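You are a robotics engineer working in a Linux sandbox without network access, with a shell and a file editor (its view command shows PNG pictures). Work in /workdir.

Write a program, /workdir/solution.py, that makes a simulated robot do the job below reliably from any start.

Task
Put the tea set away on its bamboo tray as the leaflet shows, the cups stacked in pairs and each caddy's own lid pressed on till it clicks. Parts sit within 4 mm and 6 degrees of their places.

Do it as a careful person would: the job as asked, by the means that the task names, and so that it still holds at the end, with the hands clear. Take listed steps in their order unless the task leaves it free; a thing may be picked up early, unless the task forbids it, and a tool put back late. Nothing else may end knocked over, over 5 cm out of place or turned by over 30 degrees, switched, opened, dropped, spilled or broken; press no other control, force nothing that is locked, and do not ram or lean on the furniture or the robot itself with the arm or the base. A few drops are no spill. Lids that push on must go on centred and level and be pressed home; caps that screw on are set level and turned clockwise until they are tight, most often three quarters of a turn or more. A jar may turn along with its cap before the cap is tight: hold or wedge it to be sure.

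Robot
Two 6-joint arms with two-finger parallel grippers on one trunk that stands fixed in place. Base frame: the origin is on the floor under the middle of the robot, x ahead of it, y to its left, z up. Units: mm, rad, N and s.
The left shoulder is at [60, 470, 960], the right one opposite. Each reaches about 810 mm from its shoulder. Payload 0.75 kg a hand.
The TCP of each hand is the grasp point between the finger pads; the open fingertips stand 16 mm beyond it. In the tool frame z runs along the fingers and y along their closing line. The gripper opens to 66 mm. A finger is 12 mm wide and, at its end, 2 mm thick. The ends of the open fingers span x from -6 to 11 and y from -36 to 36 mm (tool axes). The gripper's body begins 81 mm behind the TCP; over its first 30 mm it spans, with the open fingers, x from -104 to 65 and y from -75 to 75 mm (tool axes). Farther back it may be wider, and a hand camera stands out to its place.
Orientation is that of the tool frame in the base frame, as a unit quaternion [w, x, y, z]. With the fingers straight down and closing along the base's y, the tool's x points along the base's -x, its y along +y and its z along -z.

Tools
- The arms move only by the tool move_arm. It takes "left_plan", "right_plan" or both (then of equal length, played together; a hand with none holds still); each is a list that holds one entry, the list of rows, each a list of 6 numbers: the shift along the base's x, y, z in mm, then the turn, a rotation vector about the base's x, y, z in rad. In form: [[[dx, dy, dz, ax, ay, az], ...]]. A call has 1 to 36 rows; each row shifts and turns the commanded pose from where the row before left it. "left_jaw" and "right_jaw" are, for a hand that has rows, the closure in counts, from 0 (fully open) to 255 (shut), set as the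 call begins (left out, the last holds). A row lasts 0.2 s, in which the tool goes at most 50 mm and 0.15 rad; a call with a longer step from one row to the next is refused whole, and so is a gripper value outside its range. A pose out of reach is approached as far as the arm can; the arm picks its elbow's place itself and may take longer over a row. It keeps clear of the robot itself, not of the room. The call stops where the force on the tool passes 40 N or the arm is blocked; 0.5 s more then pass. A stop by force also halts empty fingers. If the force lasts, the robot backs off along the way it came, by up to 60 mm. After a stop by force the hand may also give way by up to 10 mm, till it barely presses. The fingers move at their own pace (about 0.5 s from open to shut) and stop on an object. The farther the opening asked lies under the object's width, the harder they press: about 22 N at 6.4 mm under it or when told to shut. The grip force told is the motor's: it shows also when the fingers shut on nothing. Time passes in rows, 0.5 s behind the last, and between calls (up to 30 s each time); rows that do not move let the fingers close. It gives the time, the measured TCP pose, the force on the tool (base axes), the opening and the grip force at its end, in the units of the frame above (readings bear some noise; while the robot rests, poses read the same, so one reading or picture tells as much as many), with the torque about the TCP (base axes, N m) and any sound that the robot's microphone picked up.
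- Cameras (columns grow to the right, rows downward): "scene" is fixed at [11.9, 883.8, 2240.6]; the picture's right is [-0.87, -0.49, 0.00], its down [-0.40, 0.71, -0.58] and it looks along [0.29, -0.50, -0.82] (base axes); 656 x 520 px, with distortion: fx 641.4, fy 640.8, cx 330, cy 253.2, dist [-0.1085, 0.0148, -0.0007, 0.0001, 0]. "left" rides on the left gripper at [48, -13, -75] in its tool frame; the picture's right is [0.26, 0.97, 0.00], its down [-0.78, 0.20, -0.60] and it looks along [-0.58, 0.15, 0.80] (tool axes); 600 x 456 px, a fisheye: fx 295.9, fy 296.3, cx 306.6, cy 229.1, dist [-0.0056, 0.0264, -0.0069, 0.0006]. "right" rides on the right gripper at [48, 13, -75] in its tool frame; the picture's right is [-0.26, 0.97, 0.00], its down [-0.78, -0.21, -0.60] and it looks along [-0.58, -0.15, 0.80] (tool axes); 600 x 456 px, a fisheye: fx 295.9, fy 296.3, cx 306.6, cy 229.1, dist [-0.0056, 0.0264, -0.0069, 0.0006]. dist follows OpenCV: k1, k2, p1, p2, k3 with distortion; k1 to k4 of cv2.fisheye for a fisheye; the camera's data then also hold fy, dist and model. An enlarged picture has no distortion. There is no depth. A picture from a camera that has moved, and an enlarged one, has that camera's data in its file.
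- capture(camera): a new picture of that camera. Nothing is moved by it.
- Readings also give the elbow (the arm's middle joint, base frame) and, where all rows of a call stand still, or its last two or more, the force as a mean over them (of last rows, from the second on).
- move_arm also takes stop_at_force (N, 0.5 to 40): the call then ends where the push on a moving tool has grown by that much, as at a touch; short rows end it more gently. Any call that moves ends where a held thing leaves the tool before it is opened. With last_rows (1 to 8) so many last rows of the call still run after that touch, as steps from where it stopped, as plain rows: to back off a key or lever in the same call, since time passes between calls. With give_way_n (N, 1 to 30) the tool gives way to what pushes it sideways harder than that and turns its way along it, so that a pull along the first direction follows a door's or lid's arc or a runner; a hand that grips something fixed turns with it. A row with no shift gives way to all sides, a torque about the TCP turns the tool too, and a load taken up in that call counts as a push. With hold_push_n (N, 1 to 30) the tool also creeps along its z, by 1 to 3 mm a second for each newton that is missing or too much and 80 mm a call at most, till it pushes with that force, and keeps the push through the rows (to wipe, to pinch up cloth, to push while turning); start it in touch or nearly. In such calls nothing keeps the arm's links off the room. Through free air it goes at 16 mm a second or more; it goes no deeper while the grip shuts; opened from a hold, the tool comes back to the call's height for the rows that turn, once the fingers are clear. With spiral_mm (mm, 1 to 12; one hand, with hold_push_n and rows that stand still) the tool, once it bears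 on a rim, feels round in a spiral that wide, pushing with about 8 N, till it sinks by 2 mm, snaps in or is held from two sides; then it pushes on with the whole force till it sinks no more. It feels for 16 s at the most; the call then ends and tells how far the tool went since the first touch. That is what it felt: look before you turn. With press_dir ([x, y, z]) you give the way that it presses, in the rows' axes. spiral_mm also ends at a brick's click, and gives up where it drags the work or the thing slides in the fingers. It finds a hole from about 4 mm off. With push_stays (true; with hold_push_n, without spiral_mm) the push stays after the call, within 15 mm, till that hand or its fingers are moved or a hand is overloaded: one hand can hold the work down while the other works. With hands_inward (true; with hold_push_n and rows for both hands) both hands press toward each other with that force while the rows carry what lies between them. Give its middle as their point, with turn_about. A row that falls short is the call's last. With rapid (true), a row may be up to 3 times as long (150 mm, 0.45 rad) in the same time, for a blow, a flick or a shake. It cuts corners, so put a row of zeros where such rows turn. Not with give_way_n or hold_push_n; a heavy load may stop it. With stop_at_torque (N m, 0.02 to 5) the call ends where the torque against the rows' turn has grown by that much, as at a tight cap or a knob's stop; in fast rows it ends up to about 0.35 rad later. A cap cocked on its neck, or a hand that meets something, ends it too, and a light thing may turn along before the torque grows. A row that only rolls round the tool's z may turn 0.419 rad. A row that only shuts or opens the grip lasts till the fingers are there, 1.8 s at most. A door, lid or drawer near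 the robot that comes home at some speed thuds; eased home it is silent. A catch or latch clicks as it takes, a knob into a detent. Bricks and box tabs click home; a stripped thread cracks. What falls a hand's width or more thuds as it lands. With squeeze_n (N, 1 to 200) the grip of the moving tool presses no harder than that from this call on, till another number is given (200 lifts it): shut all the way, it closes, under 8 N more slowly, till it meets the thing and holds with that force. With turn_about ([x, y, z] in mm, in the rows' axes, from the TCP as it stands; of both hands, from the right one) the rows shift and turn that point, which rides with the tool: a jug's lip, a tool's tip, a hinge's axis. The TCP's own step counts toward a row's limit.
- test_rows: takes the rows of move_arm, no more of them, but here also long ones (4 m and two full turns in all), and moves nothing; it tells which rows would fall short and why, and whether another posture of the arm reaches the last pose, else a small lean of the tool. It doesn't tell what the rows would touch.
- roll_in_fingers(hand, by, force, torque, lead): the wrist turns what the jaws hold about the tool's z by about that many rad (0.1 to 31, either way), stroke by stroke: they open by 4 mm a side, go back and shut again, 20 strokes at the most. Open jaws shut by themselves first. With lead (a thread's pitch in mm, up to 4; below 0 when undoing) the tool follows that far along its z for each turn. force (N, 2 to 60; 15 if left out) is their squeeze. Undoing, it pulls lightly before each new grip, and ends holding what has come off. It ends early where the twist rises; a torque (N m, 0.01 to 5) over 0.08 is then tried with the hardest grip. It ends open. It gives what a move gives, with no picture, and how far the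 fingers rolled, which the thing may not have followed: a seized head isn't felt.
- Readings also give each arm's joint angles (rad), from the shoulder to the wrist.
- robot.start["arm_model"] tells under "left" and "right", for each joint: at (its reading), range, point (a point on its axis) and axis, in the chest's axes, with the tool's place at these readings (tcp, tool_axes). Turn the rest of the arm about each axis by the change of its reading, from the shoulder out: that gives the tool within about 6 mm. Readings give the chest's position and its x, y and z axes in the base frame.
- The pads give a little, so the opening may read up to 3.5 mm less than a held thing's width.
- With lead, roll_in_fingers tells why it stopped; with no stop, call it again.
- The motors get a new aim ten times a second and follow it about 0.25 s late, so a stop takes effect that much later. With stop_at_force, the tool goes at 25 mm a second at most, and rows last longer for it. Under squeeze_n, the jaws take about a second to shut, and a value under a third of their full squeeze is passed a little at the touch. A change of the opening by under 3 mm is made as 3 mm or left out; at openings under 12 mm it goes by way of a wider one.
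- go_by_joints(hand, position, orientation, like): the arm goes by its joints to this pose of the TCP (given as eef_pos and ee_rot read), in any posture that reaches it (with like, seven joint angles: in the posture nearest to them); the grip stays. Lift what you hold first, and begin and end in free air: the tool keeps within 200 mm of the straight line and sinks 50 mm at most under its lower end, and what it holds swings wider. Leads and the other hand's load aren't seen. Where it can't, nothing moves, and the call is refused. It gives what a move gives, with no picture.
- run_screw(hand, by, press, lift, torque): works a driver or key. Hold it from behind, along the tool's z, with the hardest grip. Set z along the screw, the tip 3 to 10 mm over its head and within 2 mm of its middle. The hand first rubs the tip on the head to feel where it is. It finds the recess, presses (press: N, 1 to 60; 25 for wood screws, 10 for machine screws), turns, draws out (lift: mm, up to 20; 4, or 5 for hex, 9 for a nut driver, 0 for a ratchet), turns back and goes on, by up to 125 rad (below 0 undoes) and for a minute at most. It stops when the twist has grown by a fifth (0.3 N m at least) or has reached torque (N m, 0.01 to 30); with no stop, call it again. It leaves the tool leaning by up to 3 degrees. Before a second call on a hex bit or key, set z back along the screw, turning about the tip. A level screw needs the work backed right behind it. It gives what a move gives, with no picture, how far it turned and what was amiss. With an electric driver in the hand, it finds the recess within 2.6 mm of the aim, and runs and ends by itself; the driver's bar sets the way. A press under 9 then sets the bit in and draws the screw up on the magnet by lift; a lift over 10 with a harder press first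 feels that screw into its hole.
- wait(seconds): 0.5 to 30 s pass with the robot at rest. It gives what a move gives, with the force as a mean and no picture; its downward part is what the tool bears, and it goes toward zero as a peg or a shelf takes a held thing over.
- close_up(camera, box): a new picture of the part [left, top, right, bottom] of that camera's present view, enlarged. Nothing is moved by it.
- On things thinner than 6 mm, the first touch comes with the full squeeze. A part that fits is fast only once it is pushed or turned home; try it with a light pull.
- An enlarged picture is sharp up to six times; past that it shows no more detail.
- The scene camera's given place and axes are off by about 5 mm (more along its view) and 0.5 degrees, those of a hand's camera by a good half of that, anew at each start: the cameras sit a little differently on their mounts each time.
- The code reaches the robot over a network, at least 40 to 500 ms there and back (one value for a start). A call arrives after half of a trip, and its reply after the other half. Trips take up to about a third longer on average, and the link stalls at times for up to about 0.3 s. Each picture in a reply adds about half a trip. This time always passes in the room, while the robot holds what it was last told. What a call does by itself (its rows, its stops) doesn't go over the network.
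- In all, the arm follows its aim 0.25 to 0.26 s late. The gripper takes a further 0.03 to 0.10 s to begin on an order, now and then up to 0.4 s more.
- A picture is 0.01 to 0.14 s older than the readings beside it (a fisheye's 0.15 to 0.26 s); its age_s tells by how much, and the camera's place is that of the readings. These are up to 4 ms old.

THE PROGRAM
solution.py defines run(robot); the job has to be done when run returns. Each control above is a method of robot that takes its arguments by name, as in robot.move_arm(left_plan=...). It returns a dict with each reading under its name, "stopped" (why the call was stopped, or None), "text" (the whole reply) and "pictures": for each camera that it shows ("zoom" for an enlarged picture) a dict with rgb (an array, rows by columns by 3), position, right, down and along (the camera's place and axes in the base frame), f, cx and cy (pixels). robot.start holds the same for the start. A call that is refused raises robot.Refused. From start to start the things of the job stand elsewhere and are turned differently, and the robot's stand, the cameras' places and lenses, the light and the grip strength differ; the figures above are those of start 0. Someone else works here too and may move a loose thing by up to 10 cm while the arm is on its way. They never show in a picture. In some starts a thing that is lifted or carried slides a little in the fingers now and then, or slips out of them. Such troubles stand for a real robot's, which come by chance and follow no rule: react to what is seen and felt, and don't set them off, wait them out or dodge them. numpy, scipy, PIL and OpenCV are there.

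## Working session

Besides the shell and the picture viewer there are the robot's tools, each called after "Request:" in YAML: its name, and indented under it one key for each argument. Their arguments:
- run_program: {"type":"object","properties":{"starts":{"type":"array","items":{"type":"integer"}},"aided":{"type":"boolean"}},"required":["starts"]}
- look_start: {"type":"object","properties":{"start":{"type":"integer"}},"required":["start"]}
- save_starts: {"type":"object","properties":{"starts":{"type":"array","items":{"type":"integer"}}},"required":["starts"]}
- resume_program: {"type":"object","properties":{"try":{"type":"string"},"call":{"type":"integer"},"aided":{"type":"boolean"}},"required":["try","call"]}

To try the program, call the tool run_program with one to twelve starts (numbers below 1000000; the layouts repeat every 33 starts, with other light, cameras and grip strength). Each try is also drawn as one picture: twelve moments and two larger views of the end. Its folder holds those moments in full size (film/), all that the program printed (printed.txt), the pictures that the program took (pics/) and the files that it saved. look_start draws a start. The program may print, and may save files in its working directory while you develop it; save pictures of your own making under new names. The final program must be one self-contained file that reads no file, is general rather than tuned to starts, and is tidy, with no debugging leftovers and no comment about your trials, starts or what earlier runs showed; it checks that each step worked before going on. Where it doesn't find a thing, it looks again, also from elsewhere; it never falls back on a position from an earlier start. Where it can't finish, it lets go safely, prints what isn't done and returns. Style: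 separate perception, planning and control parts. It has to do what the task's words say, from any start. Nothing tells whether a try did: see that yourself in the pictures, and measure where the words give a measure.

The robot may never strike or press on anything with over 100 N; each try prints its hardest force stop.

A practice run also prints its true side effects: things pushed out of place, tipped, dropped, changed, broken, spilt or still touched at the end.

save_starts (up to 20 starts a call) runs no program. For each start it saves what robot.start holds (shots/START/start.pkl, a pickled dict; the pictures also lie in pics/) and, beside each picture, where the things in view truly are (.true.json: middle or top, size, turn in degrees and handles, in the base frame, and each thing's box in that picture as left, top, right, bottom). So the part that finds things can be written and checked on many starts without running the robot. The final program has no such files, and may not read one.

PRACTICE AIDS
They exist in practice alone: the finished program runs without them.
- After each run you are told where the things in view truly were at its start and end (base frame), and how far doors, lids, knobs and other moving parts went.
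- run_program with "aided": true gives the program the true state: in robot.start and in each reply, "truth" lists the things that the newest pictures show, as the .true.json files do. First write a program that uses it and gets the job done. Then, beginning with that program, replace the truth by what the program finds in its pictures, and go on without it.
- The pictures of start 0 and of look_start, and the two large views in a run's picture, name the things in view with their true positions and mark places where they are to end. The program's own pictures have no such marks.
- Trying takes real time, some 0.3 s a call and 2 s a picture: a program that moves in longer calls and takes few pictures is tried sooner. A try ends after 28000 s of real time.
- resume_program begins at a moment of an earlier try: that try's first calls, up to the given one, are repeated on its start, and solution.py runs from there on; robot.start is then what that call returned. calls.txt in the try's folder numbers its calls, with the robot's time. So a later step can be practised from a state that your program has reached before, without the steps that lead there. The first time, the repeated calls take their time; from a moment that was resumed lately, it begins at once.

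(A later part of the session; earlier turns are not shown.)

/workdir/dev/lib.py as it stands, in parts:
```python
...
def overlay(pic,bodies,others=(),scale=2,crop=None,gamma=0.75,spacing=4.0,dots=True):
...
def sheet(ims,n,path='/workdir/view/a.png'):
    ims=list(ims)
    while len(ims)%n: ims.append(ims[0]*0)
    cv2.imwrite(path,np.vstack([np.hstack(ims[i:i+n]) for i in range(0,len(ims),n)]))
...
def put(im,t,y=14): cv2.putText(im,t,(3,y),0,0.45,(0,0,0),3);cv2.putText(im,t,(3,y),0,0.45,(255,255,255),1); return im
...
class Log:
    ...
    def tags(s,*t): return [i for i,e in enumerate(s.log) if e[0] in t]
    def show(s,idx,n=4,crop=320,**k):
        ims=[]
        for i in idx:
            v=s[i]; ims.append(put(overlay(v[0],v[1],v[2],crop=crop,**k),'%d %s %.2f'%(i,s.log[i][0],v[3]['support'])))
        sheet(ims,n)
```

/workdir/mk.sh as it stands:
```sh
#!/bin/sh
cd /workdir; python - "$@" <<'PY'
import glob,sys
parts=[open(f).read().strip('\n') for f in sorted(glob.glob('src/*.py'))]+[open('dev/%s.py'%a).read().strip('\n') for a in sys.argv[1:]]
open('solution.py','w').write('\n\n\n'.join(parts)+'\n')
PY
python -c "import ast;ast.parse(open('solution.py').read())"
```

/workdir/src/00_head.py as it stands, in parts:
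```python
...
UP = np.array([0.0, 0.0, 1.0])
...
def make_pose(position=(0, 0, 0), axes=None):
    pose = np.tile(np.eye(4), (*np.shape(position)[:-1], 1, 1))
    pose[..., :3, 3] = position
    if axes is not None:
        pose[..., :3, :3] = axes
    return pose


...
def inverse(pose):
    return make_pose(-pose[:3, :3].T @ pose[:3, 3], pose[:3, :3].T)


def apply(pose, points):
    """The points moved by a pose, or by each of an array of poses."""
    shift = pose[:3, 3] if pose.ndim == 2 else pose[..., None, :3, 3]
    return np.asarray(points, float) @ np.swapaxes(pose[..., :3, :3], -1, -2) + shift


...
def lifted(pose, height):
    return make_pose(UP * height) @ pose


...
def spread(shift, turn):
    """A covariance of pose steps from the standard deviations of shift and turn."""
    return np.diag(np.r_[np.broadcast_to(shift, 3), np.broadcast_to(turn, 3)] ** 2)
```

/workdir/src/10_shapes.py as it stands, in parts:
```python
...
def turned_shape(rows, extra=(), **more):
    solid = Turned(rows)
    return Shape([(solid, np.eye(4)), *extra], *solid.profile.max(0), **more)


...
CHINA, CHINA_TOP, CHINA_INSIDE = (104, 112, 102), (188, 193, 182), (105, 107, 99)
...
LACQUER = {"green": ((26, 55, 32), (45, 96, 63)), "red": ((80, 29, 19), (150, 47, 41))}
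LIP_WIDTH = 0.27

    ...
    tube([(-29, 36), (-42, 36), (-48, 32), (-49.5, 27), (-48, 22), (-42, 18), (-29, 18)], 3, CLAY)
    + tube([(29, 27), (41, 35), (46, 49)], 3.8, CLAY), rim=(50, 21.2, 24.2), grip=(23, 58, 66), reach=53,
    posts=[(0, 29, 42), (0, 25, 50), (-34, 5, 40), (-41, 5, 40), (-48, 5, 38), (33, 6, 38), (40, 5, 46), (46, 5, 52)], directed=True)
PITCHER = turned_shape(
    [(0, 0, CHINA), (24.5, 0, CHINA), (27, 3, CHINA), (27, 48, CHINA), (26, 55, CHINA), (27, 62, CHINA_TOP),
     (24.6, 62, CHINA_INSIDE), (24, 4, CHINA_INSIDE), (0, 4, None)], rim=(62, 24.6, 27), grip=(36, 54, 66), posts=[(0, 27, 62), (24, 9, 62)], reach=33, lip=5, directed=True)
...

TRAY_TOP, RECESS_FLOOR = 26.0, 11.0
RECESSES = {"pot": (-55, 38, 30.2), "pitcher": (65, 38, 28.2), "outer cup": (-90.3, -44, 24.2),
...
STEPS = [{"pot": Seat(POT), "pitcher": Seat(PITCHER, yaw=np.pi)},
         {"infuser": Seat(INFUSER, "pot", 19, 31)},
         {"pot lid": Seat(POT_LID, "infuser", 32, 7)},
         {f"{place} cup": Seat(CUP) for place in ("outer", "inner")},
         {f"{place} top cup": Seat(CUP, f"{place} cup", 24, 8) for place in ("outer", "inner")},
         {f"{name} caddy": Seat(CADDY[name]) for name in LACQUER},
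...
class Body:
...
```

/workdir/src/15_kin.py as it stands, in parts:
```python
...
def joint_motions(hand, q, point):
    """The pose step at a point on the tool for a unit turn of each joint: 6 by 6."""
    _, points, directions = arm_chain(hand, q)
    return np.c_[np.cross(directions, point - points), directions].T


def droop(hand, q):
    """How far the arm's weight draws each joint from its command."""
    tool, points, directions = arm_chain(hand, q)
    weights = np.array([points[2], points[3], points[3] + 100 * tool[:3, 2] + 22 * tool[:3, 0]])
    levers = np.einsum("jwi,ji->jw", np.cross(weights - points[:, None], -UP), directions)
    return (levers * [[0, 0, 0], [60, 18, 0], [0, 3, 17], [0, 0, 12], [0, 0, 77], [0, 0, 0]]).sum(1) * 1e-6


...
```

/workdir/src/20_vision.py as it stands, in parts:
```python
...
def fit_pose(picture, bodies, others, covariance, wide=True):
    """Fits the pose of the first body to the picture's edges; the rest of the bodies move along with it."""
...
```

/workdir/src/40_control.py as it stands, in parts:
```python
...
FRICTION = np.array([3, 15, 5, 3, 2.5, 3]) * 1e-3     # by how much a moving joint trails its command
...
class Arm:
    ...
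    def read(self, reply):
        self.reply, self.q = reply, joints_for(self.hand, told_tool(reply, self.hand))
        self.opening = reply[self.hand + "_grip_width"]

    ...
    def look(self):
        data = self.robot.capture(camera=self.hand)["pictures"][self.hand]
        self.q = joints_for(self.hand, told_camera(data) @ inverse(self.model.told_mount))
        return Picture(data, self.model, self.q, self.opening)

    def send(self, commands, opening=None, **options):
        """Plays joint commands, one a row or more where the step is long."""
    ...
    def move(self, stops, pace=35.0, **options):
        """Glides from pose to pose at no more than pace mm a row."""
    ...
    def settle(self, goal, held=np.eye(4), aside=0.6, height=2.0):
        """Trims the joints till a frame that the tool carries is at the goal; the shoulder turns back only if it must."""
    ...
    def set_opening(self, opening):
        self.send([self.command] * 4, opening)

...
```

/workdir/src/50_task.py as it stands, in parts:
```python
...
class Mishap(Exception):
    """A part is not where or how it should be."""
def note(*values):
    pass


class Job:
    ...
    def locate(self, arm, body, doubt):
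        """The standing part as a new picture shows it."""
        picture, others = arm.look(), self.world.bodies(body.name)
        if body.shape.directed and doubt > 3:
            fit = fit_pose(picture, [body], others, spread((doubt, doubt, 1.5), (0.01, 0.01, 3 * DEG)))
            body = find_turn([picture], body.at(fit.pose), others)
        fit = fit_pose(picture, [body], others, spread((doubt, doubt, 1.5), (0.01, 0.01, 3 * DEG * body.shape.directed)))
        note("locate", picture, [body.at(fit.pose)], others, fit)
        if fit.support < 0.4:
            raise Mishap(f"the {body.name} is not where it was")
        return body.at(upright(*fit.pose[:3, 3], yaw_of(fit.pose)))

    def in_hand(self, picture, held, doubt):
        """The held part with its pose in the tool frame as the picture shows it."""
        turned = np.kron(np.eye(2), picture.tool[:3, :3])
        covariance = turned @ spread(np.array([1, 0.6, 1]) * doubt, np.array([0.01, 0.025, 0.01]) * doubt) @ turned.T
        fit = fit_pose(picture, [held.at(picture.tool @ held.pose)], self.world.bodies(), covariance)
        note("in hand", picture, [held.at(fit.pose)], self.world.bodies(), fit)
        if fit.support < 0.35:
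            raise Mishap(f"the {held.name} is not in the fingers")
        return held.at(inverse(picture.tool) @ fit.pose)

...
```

```bash
cd /workdir && ls runs/012_start28 runs/012_start28/film | head -40; sed -n 1,60p runs/012_start28/notes.txt | cut -c1-170; cat start0/pics/000_scene.true.json 2>/dev/null | head -30; ls shots/0/pics
```

```text
runs/012_start28:
calls.txt
film
film.png
log.pkl
notes.txt
pics
printed.txt
solution.py

runs/012_start28/film:
00_0s.png
01_29s.png
02_64s.png
03_92s.png
04_126s.png
05_182s.png
06_240s.png
07_299s.png
08_370s.png
09_458s.png
10_601s.png
11_720s.png
0 #60 stock 
1 #60 plan pot left lean 0 cost 0.8 goal [541. 248. 751.]
2 #62 locate sup 0.73 n 217
3 #64 locate sup 0.70 n 260
4 #66 grasp [-0.1 -0.2 -0.4 | -0.1 -0.3 -0.2]
5 #67 closed 55.9 32.3
6 #69 in hand sup 0.67 n 309
7 #71 in hand sup 0.63 n 305
8 #71 tray sup 0.88 n 334 [0.2 0.4 -0.4 | -0.1 -0.0 -0.1]
9 #74 hover [0.3 0.9 -0.9 | 0.0 -0.4 0.3]
10 #75 in hand sup 0.63 n 303
11 #75 tray sup 0.87 n 366 [0.3 0.2 -0.3 | -0.1 -0.1 -0.1]
12 #77 hover [0.2 -0.5 -0.6 | 0.0 0.4 -0.4]
13 #78 lowered [1.7 -1.2 -1.2 | 0.2 -0.0 0.1] [3.7, -2.4, 6.1]
14 #79 in hand sup 0.62 n 302
15 #79 tray sup 0.87 n 414 [0.2 0.3 -0.2 | -0.0 -0.1 -0.1]
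16 #79 down [0.0 1.5 -1.3 | -0.1 0.3 -0.1]
17 #82 tray sup 0.69 n 646 [0.4 0.2 -0.6 | -0.2 0.0 -0.1]
18 #82 seated sup 0.69 n 241 [0.6 1.5 -1.7 | -0.0 0.1 0.6]
19 #82 plan pitcher left lean 10 cost 0.6 goal [540. 128. 751.]
20 #84 locate sup 0.74 n 128
21 #88 locate sup 0.63 n 149
22 #90 grasp [-0.4 0.6 -1.0 | -0.1 0.3 0.1]
23 #91 closed 52.8 33.0
24 #93 in hand sup 0.56 n 181
25 #95 in hand sup 0.48 n 235
26 #95 tray sup 0.86 n 249 [0.3 0.2 -0.5 | 0.0 -0.0 0.0]
27 #96 hover [-0.4 0.7 -1.2 | 0.1 0.1 0.1]
28 #97 in hand sup 0.46 n 242
29 #97 tray sup 0.85 n 230 [0.4 0.1 -0.4 | 0.0 -0.0 -0.0]
30 #104 hover [-1.7 0.3 -1.7 | 0.4 0.3 0.1]
31 #105 lowered [0.8 -0.9 0.1 | -0.1 0.2 0.1] [-3.5, 3.1, 3.6]
32 #106 in hand sup 0.41 n 222
33 #106 tray sup 0.75 n 246 [0.7 0.3 -0.5 | 0.0 0.0 0.0]
34 #106 down [-0.4 0.7 -0.1 | -0.4 0.0 -0.1]
35 #109 tray sup 0.70 n 432 [0.4 0.0 -0.4 | -0.1 0.0 0.2]
36 #109 seated sup 0.58 n 155 [0.0 0.6 -0.4 | -0.3 -0.6 0.5]
37 #109 plan infuser left lean 0 cost 2.4 goal [542. 247. 770.]
38 #111 locate sup 0.62 n 152
39 #114 locate sup 0.61 n 200
40 #121 grasp [-2.3 -0.6 -3.2 | 0.2 0.9 -0.1]
41 #122 closed 46.5 32.6
42 #124 in hand sup 0.66 n 235
43 #126 in hand sup 0.71 n 235
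44 #126 tray sup 0.76 n 402 [0.0 0.4 -0.7 | -0.0 -0.0 0.1]
45 #133 hover [-1.9 -2.0 -1.7 | 0.2 0.1 -0.2]
46 #134 in hand sup 0.72 n 235
47 #134 tray sup 0.70 n 394 [0.3 0.4 -0.5 | -0.0 -0.0 0.1]
48 #138 hover [-0.0 -0.2 0.1 | 0.1 0.3 0.1]
49 #139 lowered [0.8 -0.1 3.4 | 0.1 0.3 0.3] [-3.5, 1.9, 13.2]
50 #140 in hand sup 0.73 n 214
51 #140 tray sup 0.70 n 326 [0.7 0.4 -0.2 | -0.0 0.0 0.1]
52 #140 down [-0.2 0.1 3.3 | -0.6 -0.0 0.2]
53 #143 tray sup 0.66 n 550 [0.7 0.3 -0.4 | -0.1 0.3 -0.1]
54 #143 seated sup 0.76 n 171 [0.1 -1.0 0.8 | -1.5 -0.3 -0.0]
55 #143 plan pot lid left lean 35 cost 4.0 goal [541. 247. 802.]
56 #145 locate sup 0.60 n 126
57 #148 locate sup 0.59 n 175
58 #150 grasp [0.7 -0.6 -0.5 | 0.1 -0.0 -0.2]
59 #151 closed 14.4 33.6
000_left.json
000_left.png
000_left.true.json
000_right.json
000_right.png
000_right.true.json
000_scene.json
000_scene.png
000_scene.true.json
```

View /workdir/start0/pics/000_scene.png

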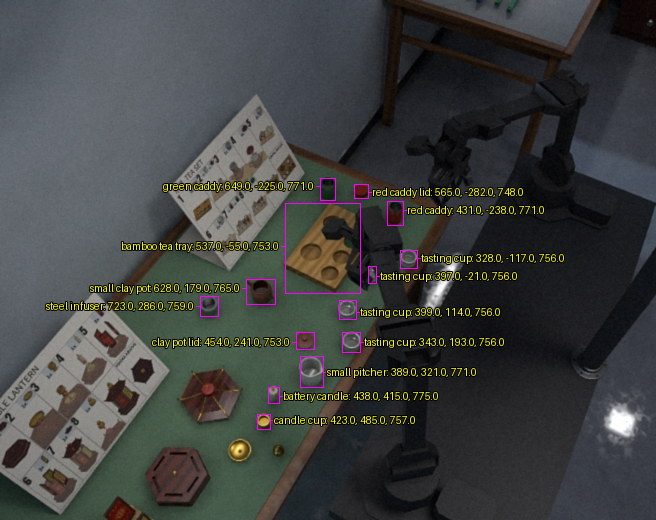

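```bash
cd /workdir && sed -n 61,230p runs/012_start28/notes.txt | grep -E "plan|lowered|seated|down|closed|reply|in hand" | cut -c1-130; cat runs/012_start28/printed.txt | tail -30 | cut -c1-300
```

```text
60 #153 in hand sup 0.53 n 156
61 #155 in hand sup 0.52 n 156
64 #162 in hand sup 0.50 n 154
67 #170 lowered [0.7 -0.6 0.9 | -0.2 -0.3 -0.1] [-1.9, 1.4, 3.7]
68 #171 in hand sup 0.47 n 154
70 #171 down [-0.5 0.1 0.8 | 0.5 -0.2 -0.2]
72 #174 seated sup 0.61 n 162 [-0.7 0.0 1.3 | 1.1 0.6 0.0]
73 #174 plan outer cup left lean 0 cost 2.0 goal [459. 284. 751.]
77 #181 closed 44.5 33.3
78 #183 in hand sup 0.70 n 227
79 #185 in hand sup 0.73 n 263
82 #187 in hand sup 0.68 n 264
85 #194 lowered [0.5 0.0 -0.1 | -0.0 0.2 -0.2] [1.2, 0.1, 2.7]
86 #195 in hand sup 0.72 n 265
88 #195 down [-0.3 0.9 -0.1 | -0.2 0.0 -0.2]
90 #198 seated sup 0.81 n 199 [-0.2 0.1 -0.9 | 0.0 0.3 -0.0]
91 #198 plan inner cup left lean 0 cost 2.0 goal [458. 221. 751.]
95 #211 closed 44.6 33.5
96 #213 in hand sup 0.68 n 225
97 #215 in hand sup 0.71 n 263
100 #222 in hand sup 0.65 n 265
103 #224 lowered [0.5 0.5 1.7 | -0.1 -0.2 0.1] [3.1, -1.1, 7.1]
104 #225 in hand sup 0.71 n 265
106 #225 down [-1.2 -0.1 1.8 | -2.6 1.3 0.2]
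108 #228 seated sup 0.68 n 196 [-0.2 -0.0 -0.6 | -0.1 -0.0 0.0]
109 #228 plan outer top cup left lean 0 cost 0.2 goal [459. 284. 775.]
113 #236 closed 43.7 33.1
114 #238 in hand sup 0.67 n 220
115 #240 in hand sup 0.74 n 242
118 #243 in hand sup 0.69 n 249
121 #245 lowered [0.5 -0.4 -0.3 | 0.0 0.1 -0.1] [1.5, -0.8, 4.6]
122 #246 in hand sup 0.67 n 256
124 #246 down [-0.3 0.7 -1.6 | -0.1 0.1 -0.2]
126 #249 seated sup 0.76 n 189 [-0.4 -0.1 -0.9 | -0.5 0.1 0.0]
127 #249 plan inner top cup left lean 0 cost 0.2 goal [458. 221. 775.]
131 #260 closed 45.2 32.4
132 #262 in hand sup 0.71 n 223
133 #264 in hand sup 0.66 n 254
136 #268 in hand sup 0.65 n 256
139 #274 lowered [0.4 -0.3 -0.3 | 0.1 0.3 0.1] [2.3, -1.7, 10.3]
140 #275 in hand sup 0.61 n 262
142 #275 down [-0.1 0.1 -0.5 | -0.7 0.2 0.1]
144 #278 seated sup 0.69 n 201 [0.2 0.5 -0.7 | -0.1 -0.3 0.0]
145 #278 plan red caddy right lean 35 cost 2.9 goal [458. 100. 751.]
149 #292 closed 42.0 33.0
150 #294 in hand sup 0.70 n 295
151 #296 in hand sup 0.66 n 294
154 #301 in hand sup 0.59 n 295
157 #309 lowered [2.0 3.1 12.4 | 0.9 -0.7 -0.2] [-7.5, -11.2, 8.0]
158 #310 in hand sup 0.58 n 297
160 #310 down [-1.9 2.1 12.6 | 0.1 -0.5 -0.2]
162 #313 seated sup 0.71 n 206 [-0.1 0.1 -1.7 | -0.6 -0.6 0.0]
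163 #313 plan green caddy left lean 20 cost 1.3 goal [458. 160. 751.]
167 #325 closed 42.6 33.2
168 #327 in hand sup 0.62 n 291
169 #329 in hand sup 0.55 n 291
172 #334 in hand sup 0.51 n 291
175 #342 lowered [0.7 -1.4 -0.3 | -0.1 0.2 0.2] [-1.4, 0.5, 3.9]
176 #343 in hand sup 0.52 n 253
178 #343 down [0.2 0.7 -0.7 | -0.2 0.2 0.0]
180 #346 seated sup 0.62 n 187 [-0.3 0.3 -0.9 | -0.3 0.5 0.0]
181 #346 plan green lid left lean 25 cost 3.1 goal [458. 161. 801.]
185 #357 closed 43.9 32.8
186 #359 in hand sup 0.44 n 152
187 #361 in hand sup 0.55 n 154
190 #363 in hand sup 0.61 n 155
193 #367 lowered [2.6 -1.1 -0.4 | 0.1 -0.5 -0.5] [2.5, -2.9, 8.2]
194 #368 in hand sup 0.48 n 152
196 #368 down [0.9 2.9 -0.4 | -2.2 -0.4 -0.7]
198 #371 seated sup 0.87 n 117 [1.2 2.5 -0.9 | -0.0 0.2 0.0]
199 #371 plan red lid left lean 10 cost 1.8 goal [458. 100. 801.]
203 #385 closed 43.9 32.8
204 #387 in hand sup 0.68 n 164
205 #389 in hand sup 0.73 n 165
208 #392 in hand sup 0.67 n 162
211 #400 lowered [1.7 -0.1 7.6 | -0.5 -0.7 -0.0] [-5.5, 5.0, 8.8]
212 #401 in hand sup 0.53 n 152
214 #401 down [0.1 1.8 8.7 | 3.4 -3.1 0.1]
216 #404 seated sup 0.53 n 105 [-0.4 0.9 5.1 | 1.0 -0.7 0.0]
calls 405 pics 112 cpu 65
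```

```bash
cd /workdir && cat > dev/t23.py <<'E'
exec(open('/workdir/dev/lib.py').read())
L=Log('012_start28')
L.show([3,6,10,18,21,24,28,36,39,42,46,54],4,crop=380,scale=3)
E
python dev/t23.py
```

```text
(no output)
```

View /workdir/view/a.png

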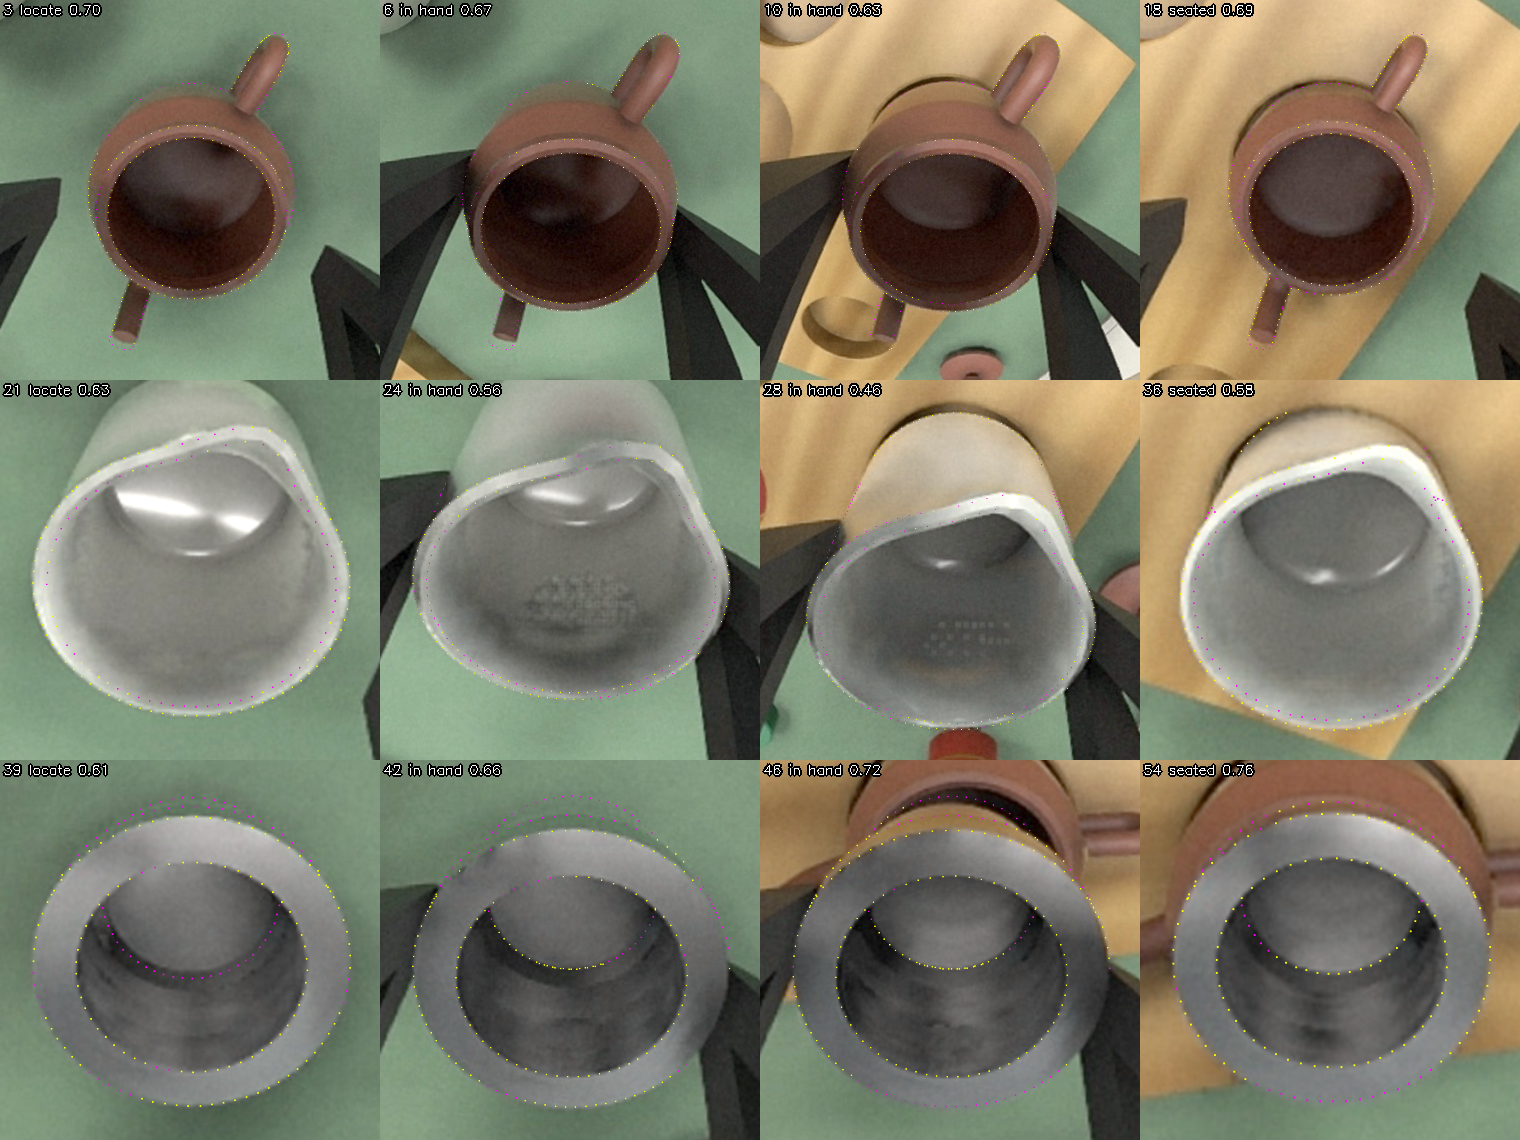

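```bash
cd /workdir && sed -i 's/TRAY_TOP, RECESS_FLOOR = 26.0, 11.0/TRAY_TOP, RECESS_FLOOR = 26.0, 10.0/; s/Seat(INFUSER, "pot", 19, 31)/Seat(INFUSER, "pot", 19.5, 30.5)/; s/Seat(POT_LID, "infuser", 32, 7)/Seat(POT_LID, "infuser", 33.5, 6)/' src/10_shapes.py && cat > dev/t24.py <<'E'
exec(open('/workdir/dev/lib.py').read())
import builtins
L=Log('012_start28'); L2=Log('012_start2')
items=[]
for l in (L,L2):
    for i in l.tags('locate','in hand','seated'):
        if l.log[i][2][1][0][3]=='pitcher': items.append(l[i])
print(len(items))
def make(p):
    global LIP_WIDTH
    LIP_WIDTH=p['w']
    s=turned_shape([(0, 0, CHINA), (24.5, 0, CHINA), (27, 3, CHINA), (27, 48, CHINA), (26, 55, CHINA), (p['ro'], p['h'], CHINA_TOP),
     (p['ri'], p['h'], CHINA_INSIDE), (24, 4, CHINA_INSIDE), (0, 4, None)], rim=(62, 24.6, 27), grip=(36, 54, 66), posts=[(0, 27, 62), (24, 9, 62)], reach=36, lip=p['lip'], directed=True)
    return s
def score(p):
    s=make(p); t=[]
    for v in items:
        f=fit_pose(v[0],[Body(s,v[1][0].pose)],v[2],spread(1.0,(0.01,0.01,0.04)),wide=False); t.append(f.support)
    return np.mean(t)
p=dict(w=.27,ro=27,ri=24.6,h=62,lip=5); st=dict(w=.04,ro=.3,ri=.3,h=.5,lip=.7); b=score(p); print(b)
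for it in range(4):
    for k in p:
        for d in (1,-1):
            while True:
                q=dict(p); q[k]+=d*st[k]; c=score(q)
                if c>b+1e-3: p,b=q,c
                else: break
    print(p,b)
s=make(p); ims=[]
for v in items[:8]:
    f=fit_pose(v[0],[Body(s,v[1][0].pose)],v[2],spread(1.0,(0.01,0.01,0.04)),wide=False)
    ims.append(put(overlay(v[0],[Body(s,f.pose)],v[2],crop=380,scale=3),'%.2f'%f.support))
sheet(ims,4)
E
time python dev/t24.py
```

```text
11
0.5748229307978827
{'w': 0.31, 'ro': 26.7, 'ri': 24.6, 'h': 62, 'lip': 5} 0.637103561129925
{'w': 0.31, 'ro': 26.7, 'ri': 24.6, 'h': 62, 'lip': 5} 0.637103561129925
{'w': 0.31, 'ro': 26.7, 'ri': 24.6, 'h': 62, 'lip': 5} 0.637103561129925
{'w': 0.31, 'ro': 26.7, 'ri': 24.6, 'h': 62, 'lip': 5} 0.637103561129925
real	0m11.410s
user	0m11.464s
sys	0m0.148s
```

View /workdir/view/a.png

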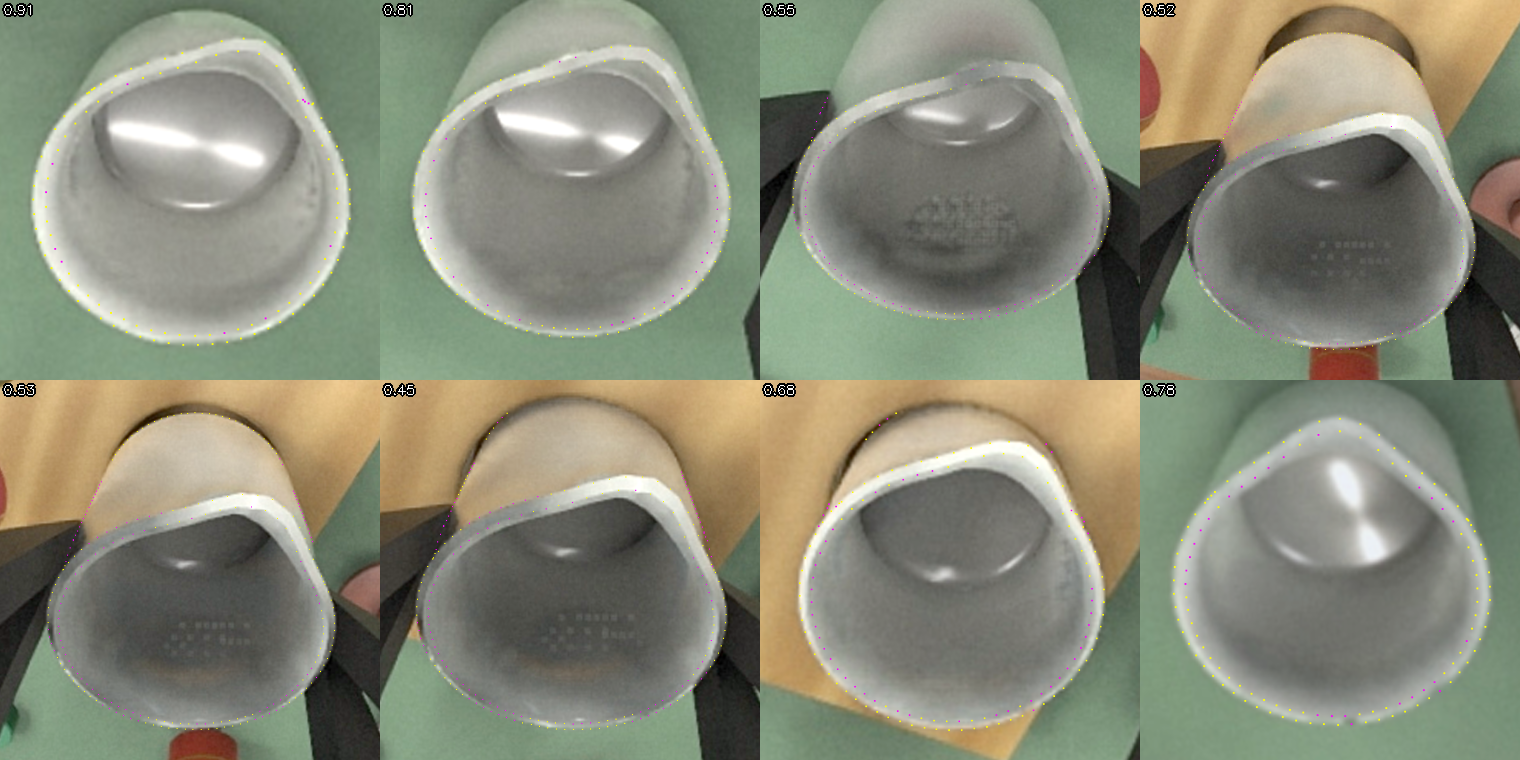

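```bash
cd /workdir && python - <<'E'
import re
s=open('src/10_shapes.py').read()
s=s.replace("LIP_WIDTH = 0.27","LIP_WIDTH = 0.31").replace("(26, 55, CHINA), (27, 62, CHINA_TOP)","(26, 55, CHINA), (26.7, 62, CHINA_TOP)").replace("rim=(62, 24.6, 27)","rim=(62, 24.6, 26.7)")
s=s.replace("(46, 49)], 3.8","(45.3, 47)], 3.8")
open('src/10_shapes.py','w').write(s)
s=open('src/50_task.py').read()
s=s.replace("fit.support < 0.35","fit.support < 0.2").replace('''if fit.support < 0.4:
            raise Mishap("the tray''','''if fit.support < 0.25:
            raise Mishap("the tray''')
open('src/50_task.py','w').write(s)
E
cat > dev/x7.py <<'E'
STEPS[:] = STEPS[-2:]
STIFF = np.array([43, 265, 227, 78, 37, 10]) * 1e3
def ramp(arm, own, tag):
    z0 = apply(arm.tool, own); q0 = arm.q.copy(); n0 = len([t for t in TXT if 'click' in t])
    for F in (4, 8, 12, 16, 20, 25, 30, 35):
        point = apply(arm.tool, own)
        tq = joint_motions(arm.hand, arm.q + arm.model.offsets, point)[:3].T @ (-UP * F)
        cmd = arm.q - droop(arm.hand, arm.q) + tq / STIFF + FRICTION * np.tanh(tq / 800)
        try:
            arm.send([arm.command + (cmd - arm.command) * k for k in (1/3, 2/3, 1, 1)])
        except Stopped as e:
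            note('stopped', str(e), arm.reply['text'][:600]); break
        note(tag, F, (apply(arm.tool, own) - z0).round(1), ((arm.q - q0) * 1e3).round(), arm.reply[arm.hand + '_wrist_force'], arm.opening)
        if len([t for t in TXT if 'click' in t]) > n0: break
    arm.slack = np.zeros(6)
    cmd = arm.q - droop(arm.hand, arm.q)
    arm.send([arm.command + (cmd - arm.command) * k for k in (1/3, 2/3, 1, 1)])
_lower, _put_in = Job.lower, Job.put_in
def lower(self, arm, held, goal, depth):
    r = _lower(self, arm, held, goal, depth)
    if held.name == 'green lid': ramp(arm, held.position + 0, 'gripPress')
    return r
def put_in(self, arm, held, goal):
    _put_in(self, arm, held, goal)
    if held.name == 'red lid':
        tip = np.array([3, 0, 16.]); top = goal[:3, 3] + 16 * UP
        axes = (goal @ inverse(held.pose))[:3, :3]
        tool = make_pose(top - axes @ tip, axes)
        arm.move([lifted(tool, 25)], 12, opening=0); arm.set_opening(0)
        arm.move([lifted(tool, 14)], 6); arm.settle(lifted(tool, 13), aside=1)
        arm.move([lifted(tool, 2)], 4, free=False)
        note('tip', (apply(arm.tool, tip) - top).round(1))
        ramp(arm, tip, 'tipPress')
        arm.move([lifted(tool, 40)], 8); arm.set_opening(60)
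        note('after', arm.look())
Job.lower, Job.put_in = lower, put_in
E
./mk.sh h x7
```

```text
(no output)
```

Request:
run_program:
  starts: [2,28,5,21]
  aided: true

```text
start 2: the program ran to its end; ended at 312 s after 136 calls; force stops 0; side effects: none; picture: runs/015_start2/film.png
truly, at the start (base frame, mm): bamboo tea tray middle [500.0, 45.0, 753.0], turned 1.0 degrees; small clay pot middle [547.0, 292.0, 765.0], turned 130.0 degrees; steel infuser middle [440.0, 354.0, 759.0], turned -52.0 degrees; clay pot lid middle [401.0, 215.0, 753.0], turned 79.0 degrees; small pitcher middle [316.0, 258.0, 771.0], turned 68.0 degrees; tasting cup middle [303.0, 114.0, 756.0], turned 130.0 degrees; tasting cup middle [354.0, -145.0, 756.0], turned -79.0 degrees; tasting cup middle [492.0, -201.0, 756.0], turned 142.0 degrees; tasting cup middle [517.0, -278.0, 756.0], turned -74.0 degrees; green caddy middle [278.0, -191.0, 771.0], turned 94.0 degrees; red caddy middle [602.0, -267.0, 771.0], turned -3.0 degrees; green caddy lid middle [327.0, -278.0, 748.0], turned 107.0 degrees; red caddy lid middle [296.0, -12.0, 748.0], turned 164.0 degrees; battery candle middle [388.0, 415.0, 775.0], turned -90.0 degrees
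truly, at the end (base frame, mm): bamboo tea tray middle [500.0, 44.0, 753.0], turned 1.0 degrees; small clay pot middle [547.0, 292.0, 765.0], turned 130.0 degrees; steel infuser middle [440.0, 354.0, 759.0], turned -52.0 degrees; clay pot lid middle [401.0, 215.0, 753.0], turned 79.0 degrees; small pitcher middle [316.0, 258.0, 771.0], turned 68.0 degrees; tasting cup middle [303.0, 114.0, 756.0], turned 130.0 degrees; tasting cup middle [354.0, -145.0, 756.0], turned -79.0 degrees; tasting cup middle [492.0, -201.0, 756.0], turned 142.0 degrees; tasting cup middle [517.0, -278.0, 756.0], turned -74.0 degrees; green caddy middle [534.0, 2.0, 781.0], turned 123.0 degrees; red caddy middle [594.0, 3.0, 781.0], turned 58.0 degrees; green caddy lid middle [534.0, 2.0, 808.0], turned 158.0 degrees; red caddy lid middle [296.0, -12.0, 748.0], turned 164.0 degrees; leaflet middle [797.0, -25.0, 873.0], turned -86.0 degrees; battery candle middle [388.0, 415.0, 775.0], turned -90.0 degrees; gourd finial middle [308.0, 525.0, 759.0], turned -90.0 degrees
1600, in put_away
    self.put_in(self.arms[transfer.hand], held, transfer.goal)
    ~~~~~~~~~~~^^^^^^^^^^^^^^^^^^^^^^^^^^^^^^^^^^^^^^^^^^^^^^^
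  File "solution.py", line 1692, in put_in
    _put_in(self, arm, held, goal)
    ~~~~~~~^^^^^^^^^^^^^^^^^^^^^^^
  File "solution.py", line 1562, in put_in
    held = self.in_hand(picture, held, 1)
  File "solution.py", line 1479, in in_hand
    raise Mishap(f"the {held.name} is not in the fingers")
<run_path>.Mishap: the green lid is not in the fingers

calls 136 pics 48 cpu 29

start 28: the program ran to its end; ended at 324 s after 148 calls; force stops 0; side effects: tea caddy green is still touched; picture: runs/015_start28/film.png
truly, at the start (base frame, mm): bamboo tea tray middle [493.0, 195.0, 753.0], turned -90.0 degrees; small clay pot middle [429.0, 470.0, 765.0], turned -55.0 degrees; steel infuser middle [597.0, 370.0, 759.0], turned -109.0 degrees; clay pot lid middle [631.0, 108.0, 753.0], turned 170.0 degrees; small pitcher middle [325.0, 446.0, 771.0], turned -6.0 degrees; tasting cup middle [326.0, 333.0, 756.0], turned 37.0 degrees; tasting cup middle [340.0, 153.0, 756.0], turned -69.0 degrees; tasting cup middle [338.0, 228.0, 756.0], turned 3.0 degrees; tasting cup middle [319.0, 68.0, 756.0], turned -14.0 degrees; green caddy middle [385.0, -99.0, 771.0], turned -5.0 degrees; red caddy middle [604.0, -35.0, 771.0], turned 17.0 degrees; green caddy lid middle [467.0, -57.0, 748.0], turned 8.0 degrees; red caddy lid middle [314.0, -60.0, 748.0], turned 116.0 degrees; battery candle middle [388.0, 615.0, 775.0], turned -90.0 degrees
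truly, at the end (base frame, mm): bamboo tea tray middle [495.0, 199.0, 753.0], turned -90.0 degrees; small clay pot middle [429.0, 470.0, 765.0], turned -55.0 degrees; steel infuser middle [597.0, 370.0, 759.0], turned -109.0 degrees; clay pot lid middle [631.0, 108.0, 753.0], turned 170.0 degrees; small pitcher middle [325.0, 446.0, 771.0], turned -6.0 degrees; tasting cup middle [326.0, 333.0, 756.0], turned 37.0 degrees; tasting cup middle [340.0, 153.0, 756.0], turned -69.0 degrees; tasting cup middle [338.0, 228.0, 756.0], turned 3.0 degrees; tasting cup middle [319.0, 68.0, 756.0], turned -14.0 degrees; green caddy middle [451.0, 167.0, 781.0], turned 11.0 degrees; red caddy middle [450.0, 106.0, 781.0], turned 37.0 degrees; green caddy lid middle [451.0, 167.0, 809.0], turned 31.0 degrees; red caddy lid middle [314.0, -60.0, 748.0], turned 116.0 degrees; leaflet middle [786.0, 171.0, 873.0], turned -89.0 degrees; battery candle middle [388.0, 615.0, 775.0], turned -90.0 degrees
1600, in put_away
    self.put_in(self.arms[transfer.hand], held, transfer.goal)
    ~~~~~~~~~~~^^^^^^^^^^^^^^^^^^^^^^^^^^^^^^^^^^^^^^^^^^^^^^^
  File "solution.py", line 1692, in put_in
    _put_in(self, arm, held, goal)
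    ~~~~~~~^^^^^^^^^^^^^^^^^^^^^^^
  File "solution.py", line 1562, in put_in
    held = self.in_hand(picture, held, 1)
  File "solution.py", line 1479, in in_hand
    raise Mishap(f"the {held.name} is not in the fingers")
<run_path>.Mishap: the green lid is not in the fingers

calls 148 pics 48 cpu 33

start 5: the program ran to its end; ended at 280 s after 129 calls; force stops 1, the hardest at 59 N; side effects: tea caddy green lid is still touched; picture: runs/015_start5/film.png
truly, at the start (base frame, mm): bamboo tea tray middle [491.0, 43.0, 753.0], turned 179.0 degrees; small clay pot middle [529.0, 389.0, 765.0], turned -18.0 degrees; steel infuser middle [412.0, 395.0, 759.0], turned -177.0 degrees; clay pot lid middle [321.0, 262.0, 753.0], turned 146.0 degrees; small pitcher middle [536.0, 191.0, 771.0], turned -61.0 degrees; tasting cup middle [472.0, 286.0, 756.0], turned -128.0 degrees; tasting cup middle [318.0, 168.0, 756.0], turned -86.0 degrees; tasting cup middle [279.0, 35.0, 756.0], turned -180.0 degrees; tasting cup middle [286.0, -120.0, 756.0], turned -32.0 degrees; green caddy middle [444.0, -92.0, 771.0], turned 104.0 degrees; red caddy middle [599.0, -214.0, 771.0], turned 136.0 degrees; green caddy lid middle [346.0, -250.0, 748.0], turned -74.0 degrees; red caddy lid middle [494.0, -168.0, 748.0], turned -87.0 degrees; battery candle middle [388.0, 465.0, 775.0], turned -90.0 degrees; candle cup middle [373.0, 535.0, 757.0], turned -90.0 degrees; gourd finial middle [308.0, 575.0, 759.0], turned -90.0 degrees
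truly, at the end (base frame, mm): bamboo tea tray middle [490.0, 44.0, 753.0], turned 179.0 degrees; small clay pot middle [529.0, 389.0, 765.0], turned -18.0 degrees; steel infuser middle [412.0, 395.0, 759.0], turned -177.0 degrees; clay pot lid middle [321.0, 262.0, 753.0], turned 146.0 degrees; small pitcher middle [536.0, 191.0, 771.0], turned -61.0 degrees; tasting cup middle [472.0, 286.0, 756.0], turned -128.0 degrees; tasting cup middle [318.0, 168.0, 756.0], turned -86.0 degrees; tasting cup middle [279.0, 35.0, 756.0], turned -180.0 degrees; green caddy middle [460.0, 91.0, 783.0], turned 152.0 degrees; red caddy middle [397.0, 90.0, 781.0], turned 170.0 degrees; green caddy lid middle [468.0, 77.0, 810.0], turned 2.0 degrees; red caddy lid middle [494.0, -168.0, 748.0], turned -87.0 degrees; leaflet middle [782.0, 154.0, 873.0], turned -87.0 degrees; battery candle middle [388.0, 465.0, 775.0], turned -90.0 degrees; gourd finial middle [308.0, 575.0, 759.0], turned -90.0 degrees; candle cup middle [373.0, 535.0, 757.0], turned -90.0 degrees
1600, in put_away
    self.put_in(self.arms[transfer.hand], held, transfer.goal)
    ~~~~~~~~~~~^^^^^^^^^^^^^^^^^^^^^^^^^^^^^^^^^^^^^^^^^^^^^^^
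  File "solution.py", line 1692, in put_in
    _put_in(self, arm, held, goal)
    ~~~~~~~^^^^^^^^^^^^^^^^^^^^^^^
  File "solution.py", line 1562, in put_in
    held = self.in_hand(picture, held, 1)
  File "solution.py", line 1479, in in_hand
    raise Mishap(f"the {held.name} is not in the fingers")
<run_path>.Mishap: the green lid is not in the fingers

calls 129 pics 48 cpu 32

start 21: the program ran to its end; ended at 293 s after 143 calls; force stops 1, the hardest at 40 N; side effects: tea caddy green is still touched; tea caddy green lid is still touched; picture: runs/015_start21/film.png
truly, at the start (base frame, mm): bamboo tea tray middle [517.0, 22.0, 753.0], turned -91.0 degrees; small clay pot middle [515.0, 265.0, 765.0], turned 86.0 degrees; steel infuser middle [319.0, 49.0, 759.0], turned 45.0 degrees; clay pot lid middle [407.0, 213.0, 753.0], turned 77.0 degrees; small pitcher middle [395.0, 289.0, 771.0], turned -96.0 degrees; tasting cup middle [292.0, 321.0, 756.0], turned 120.0 degrees; tasting cup middle [287.0, -33.0, 756.0], turned -40.0 degrees; tasting cup middle [407.0, -230.0, 756.0], turned -31.0 degrees; tasting cup middle [376.0, -84.0, 756.0], turned -112.0 degrees; green caddy middle [501.0, -164.0, 771.0], turned 28.0 degrees; red caddy middle [626.0, -290.0, 771.0], turned 61.0 degrees; green caddy lid middle [419.0, -335.0, 748.0], turned 26.0 degrees; red caddy lid middle [315.0, -211.0, 748.0], turned 107.0 degrees; leaflet middle [734.0, 11.0, 873.0], turned -89.0 degrees
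truly, at the end (base frame, mm): bamboo tea tray middle [517.0, 23.0, 753.0], turned -91.0 degrees; small clay pot middle [515.0, 265.0, 765.0], turned 86.0 degrees; steel infuser middle [319.0, 49.0, 759.0], turned 45.0 degrees; clay pot lid middle [407.0, 213.0, 753.0], turned 77.0 degrees; small pitcher middle [395.0, 289.0, 771.0], turned -96.0 degrees; tasting cup middle [292.0, 321.0, 756.0], turned 120.0 degrees; tasting cup middle [287.0, -33.0, 756.0], turned -40.0 degrees; tasting cup middle [407.0, -230.0, 756.0], turned -31.0 degrees; tasting cup middle [376.0, -84.0, 756.0], turned -112.0 degrees; green caddy middle [474.0, -8.0, 781.0], turned 47.0 degrees; red caddy middle [471.0, -71.0, 781.0], turned 103.0 degrees; green caddy lid middle [473.0, -8.0, 810.0], turned 31.0 degrees; red caddy lid middle [315.0, -211.0, 748.0], turned 107.0 degrees; leaflet middle [734.0, 11.0, 873.0], turned -89.0 degrees; battery candle middle [388.0, 415.0, 775.0], turned -90.0 degrees; gourd finial middle [308.0, 525.0, 759.0], turned -90.0 degrees
1600, in put_away
    self.put_in(self.arms[transfer.hand], held, transfer.goal)
    ~~~~~~~~~~~^^^^^^^^^^^^^^^^^^^^^^^^^^^^^^^^^^^^^^^^^^^^^^^
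  File "solution.py", line 1692, in put_in
    _put_in(self, arm, held, goal)
    ~~~~~~~^^^^^^^^^^^^^^^^^^^^^^^
  File "solution.py", line 1562, in put_in
    held = self.in_hand(picture, held, 1)
  File "solution.py", line 1479, in in_hand
    raise Mishap(f"the {held.name} is not in the fingers")
<run_path>.Mishap: the green lid is not in the fingers

calls 143 pics 48 cpu 29
```

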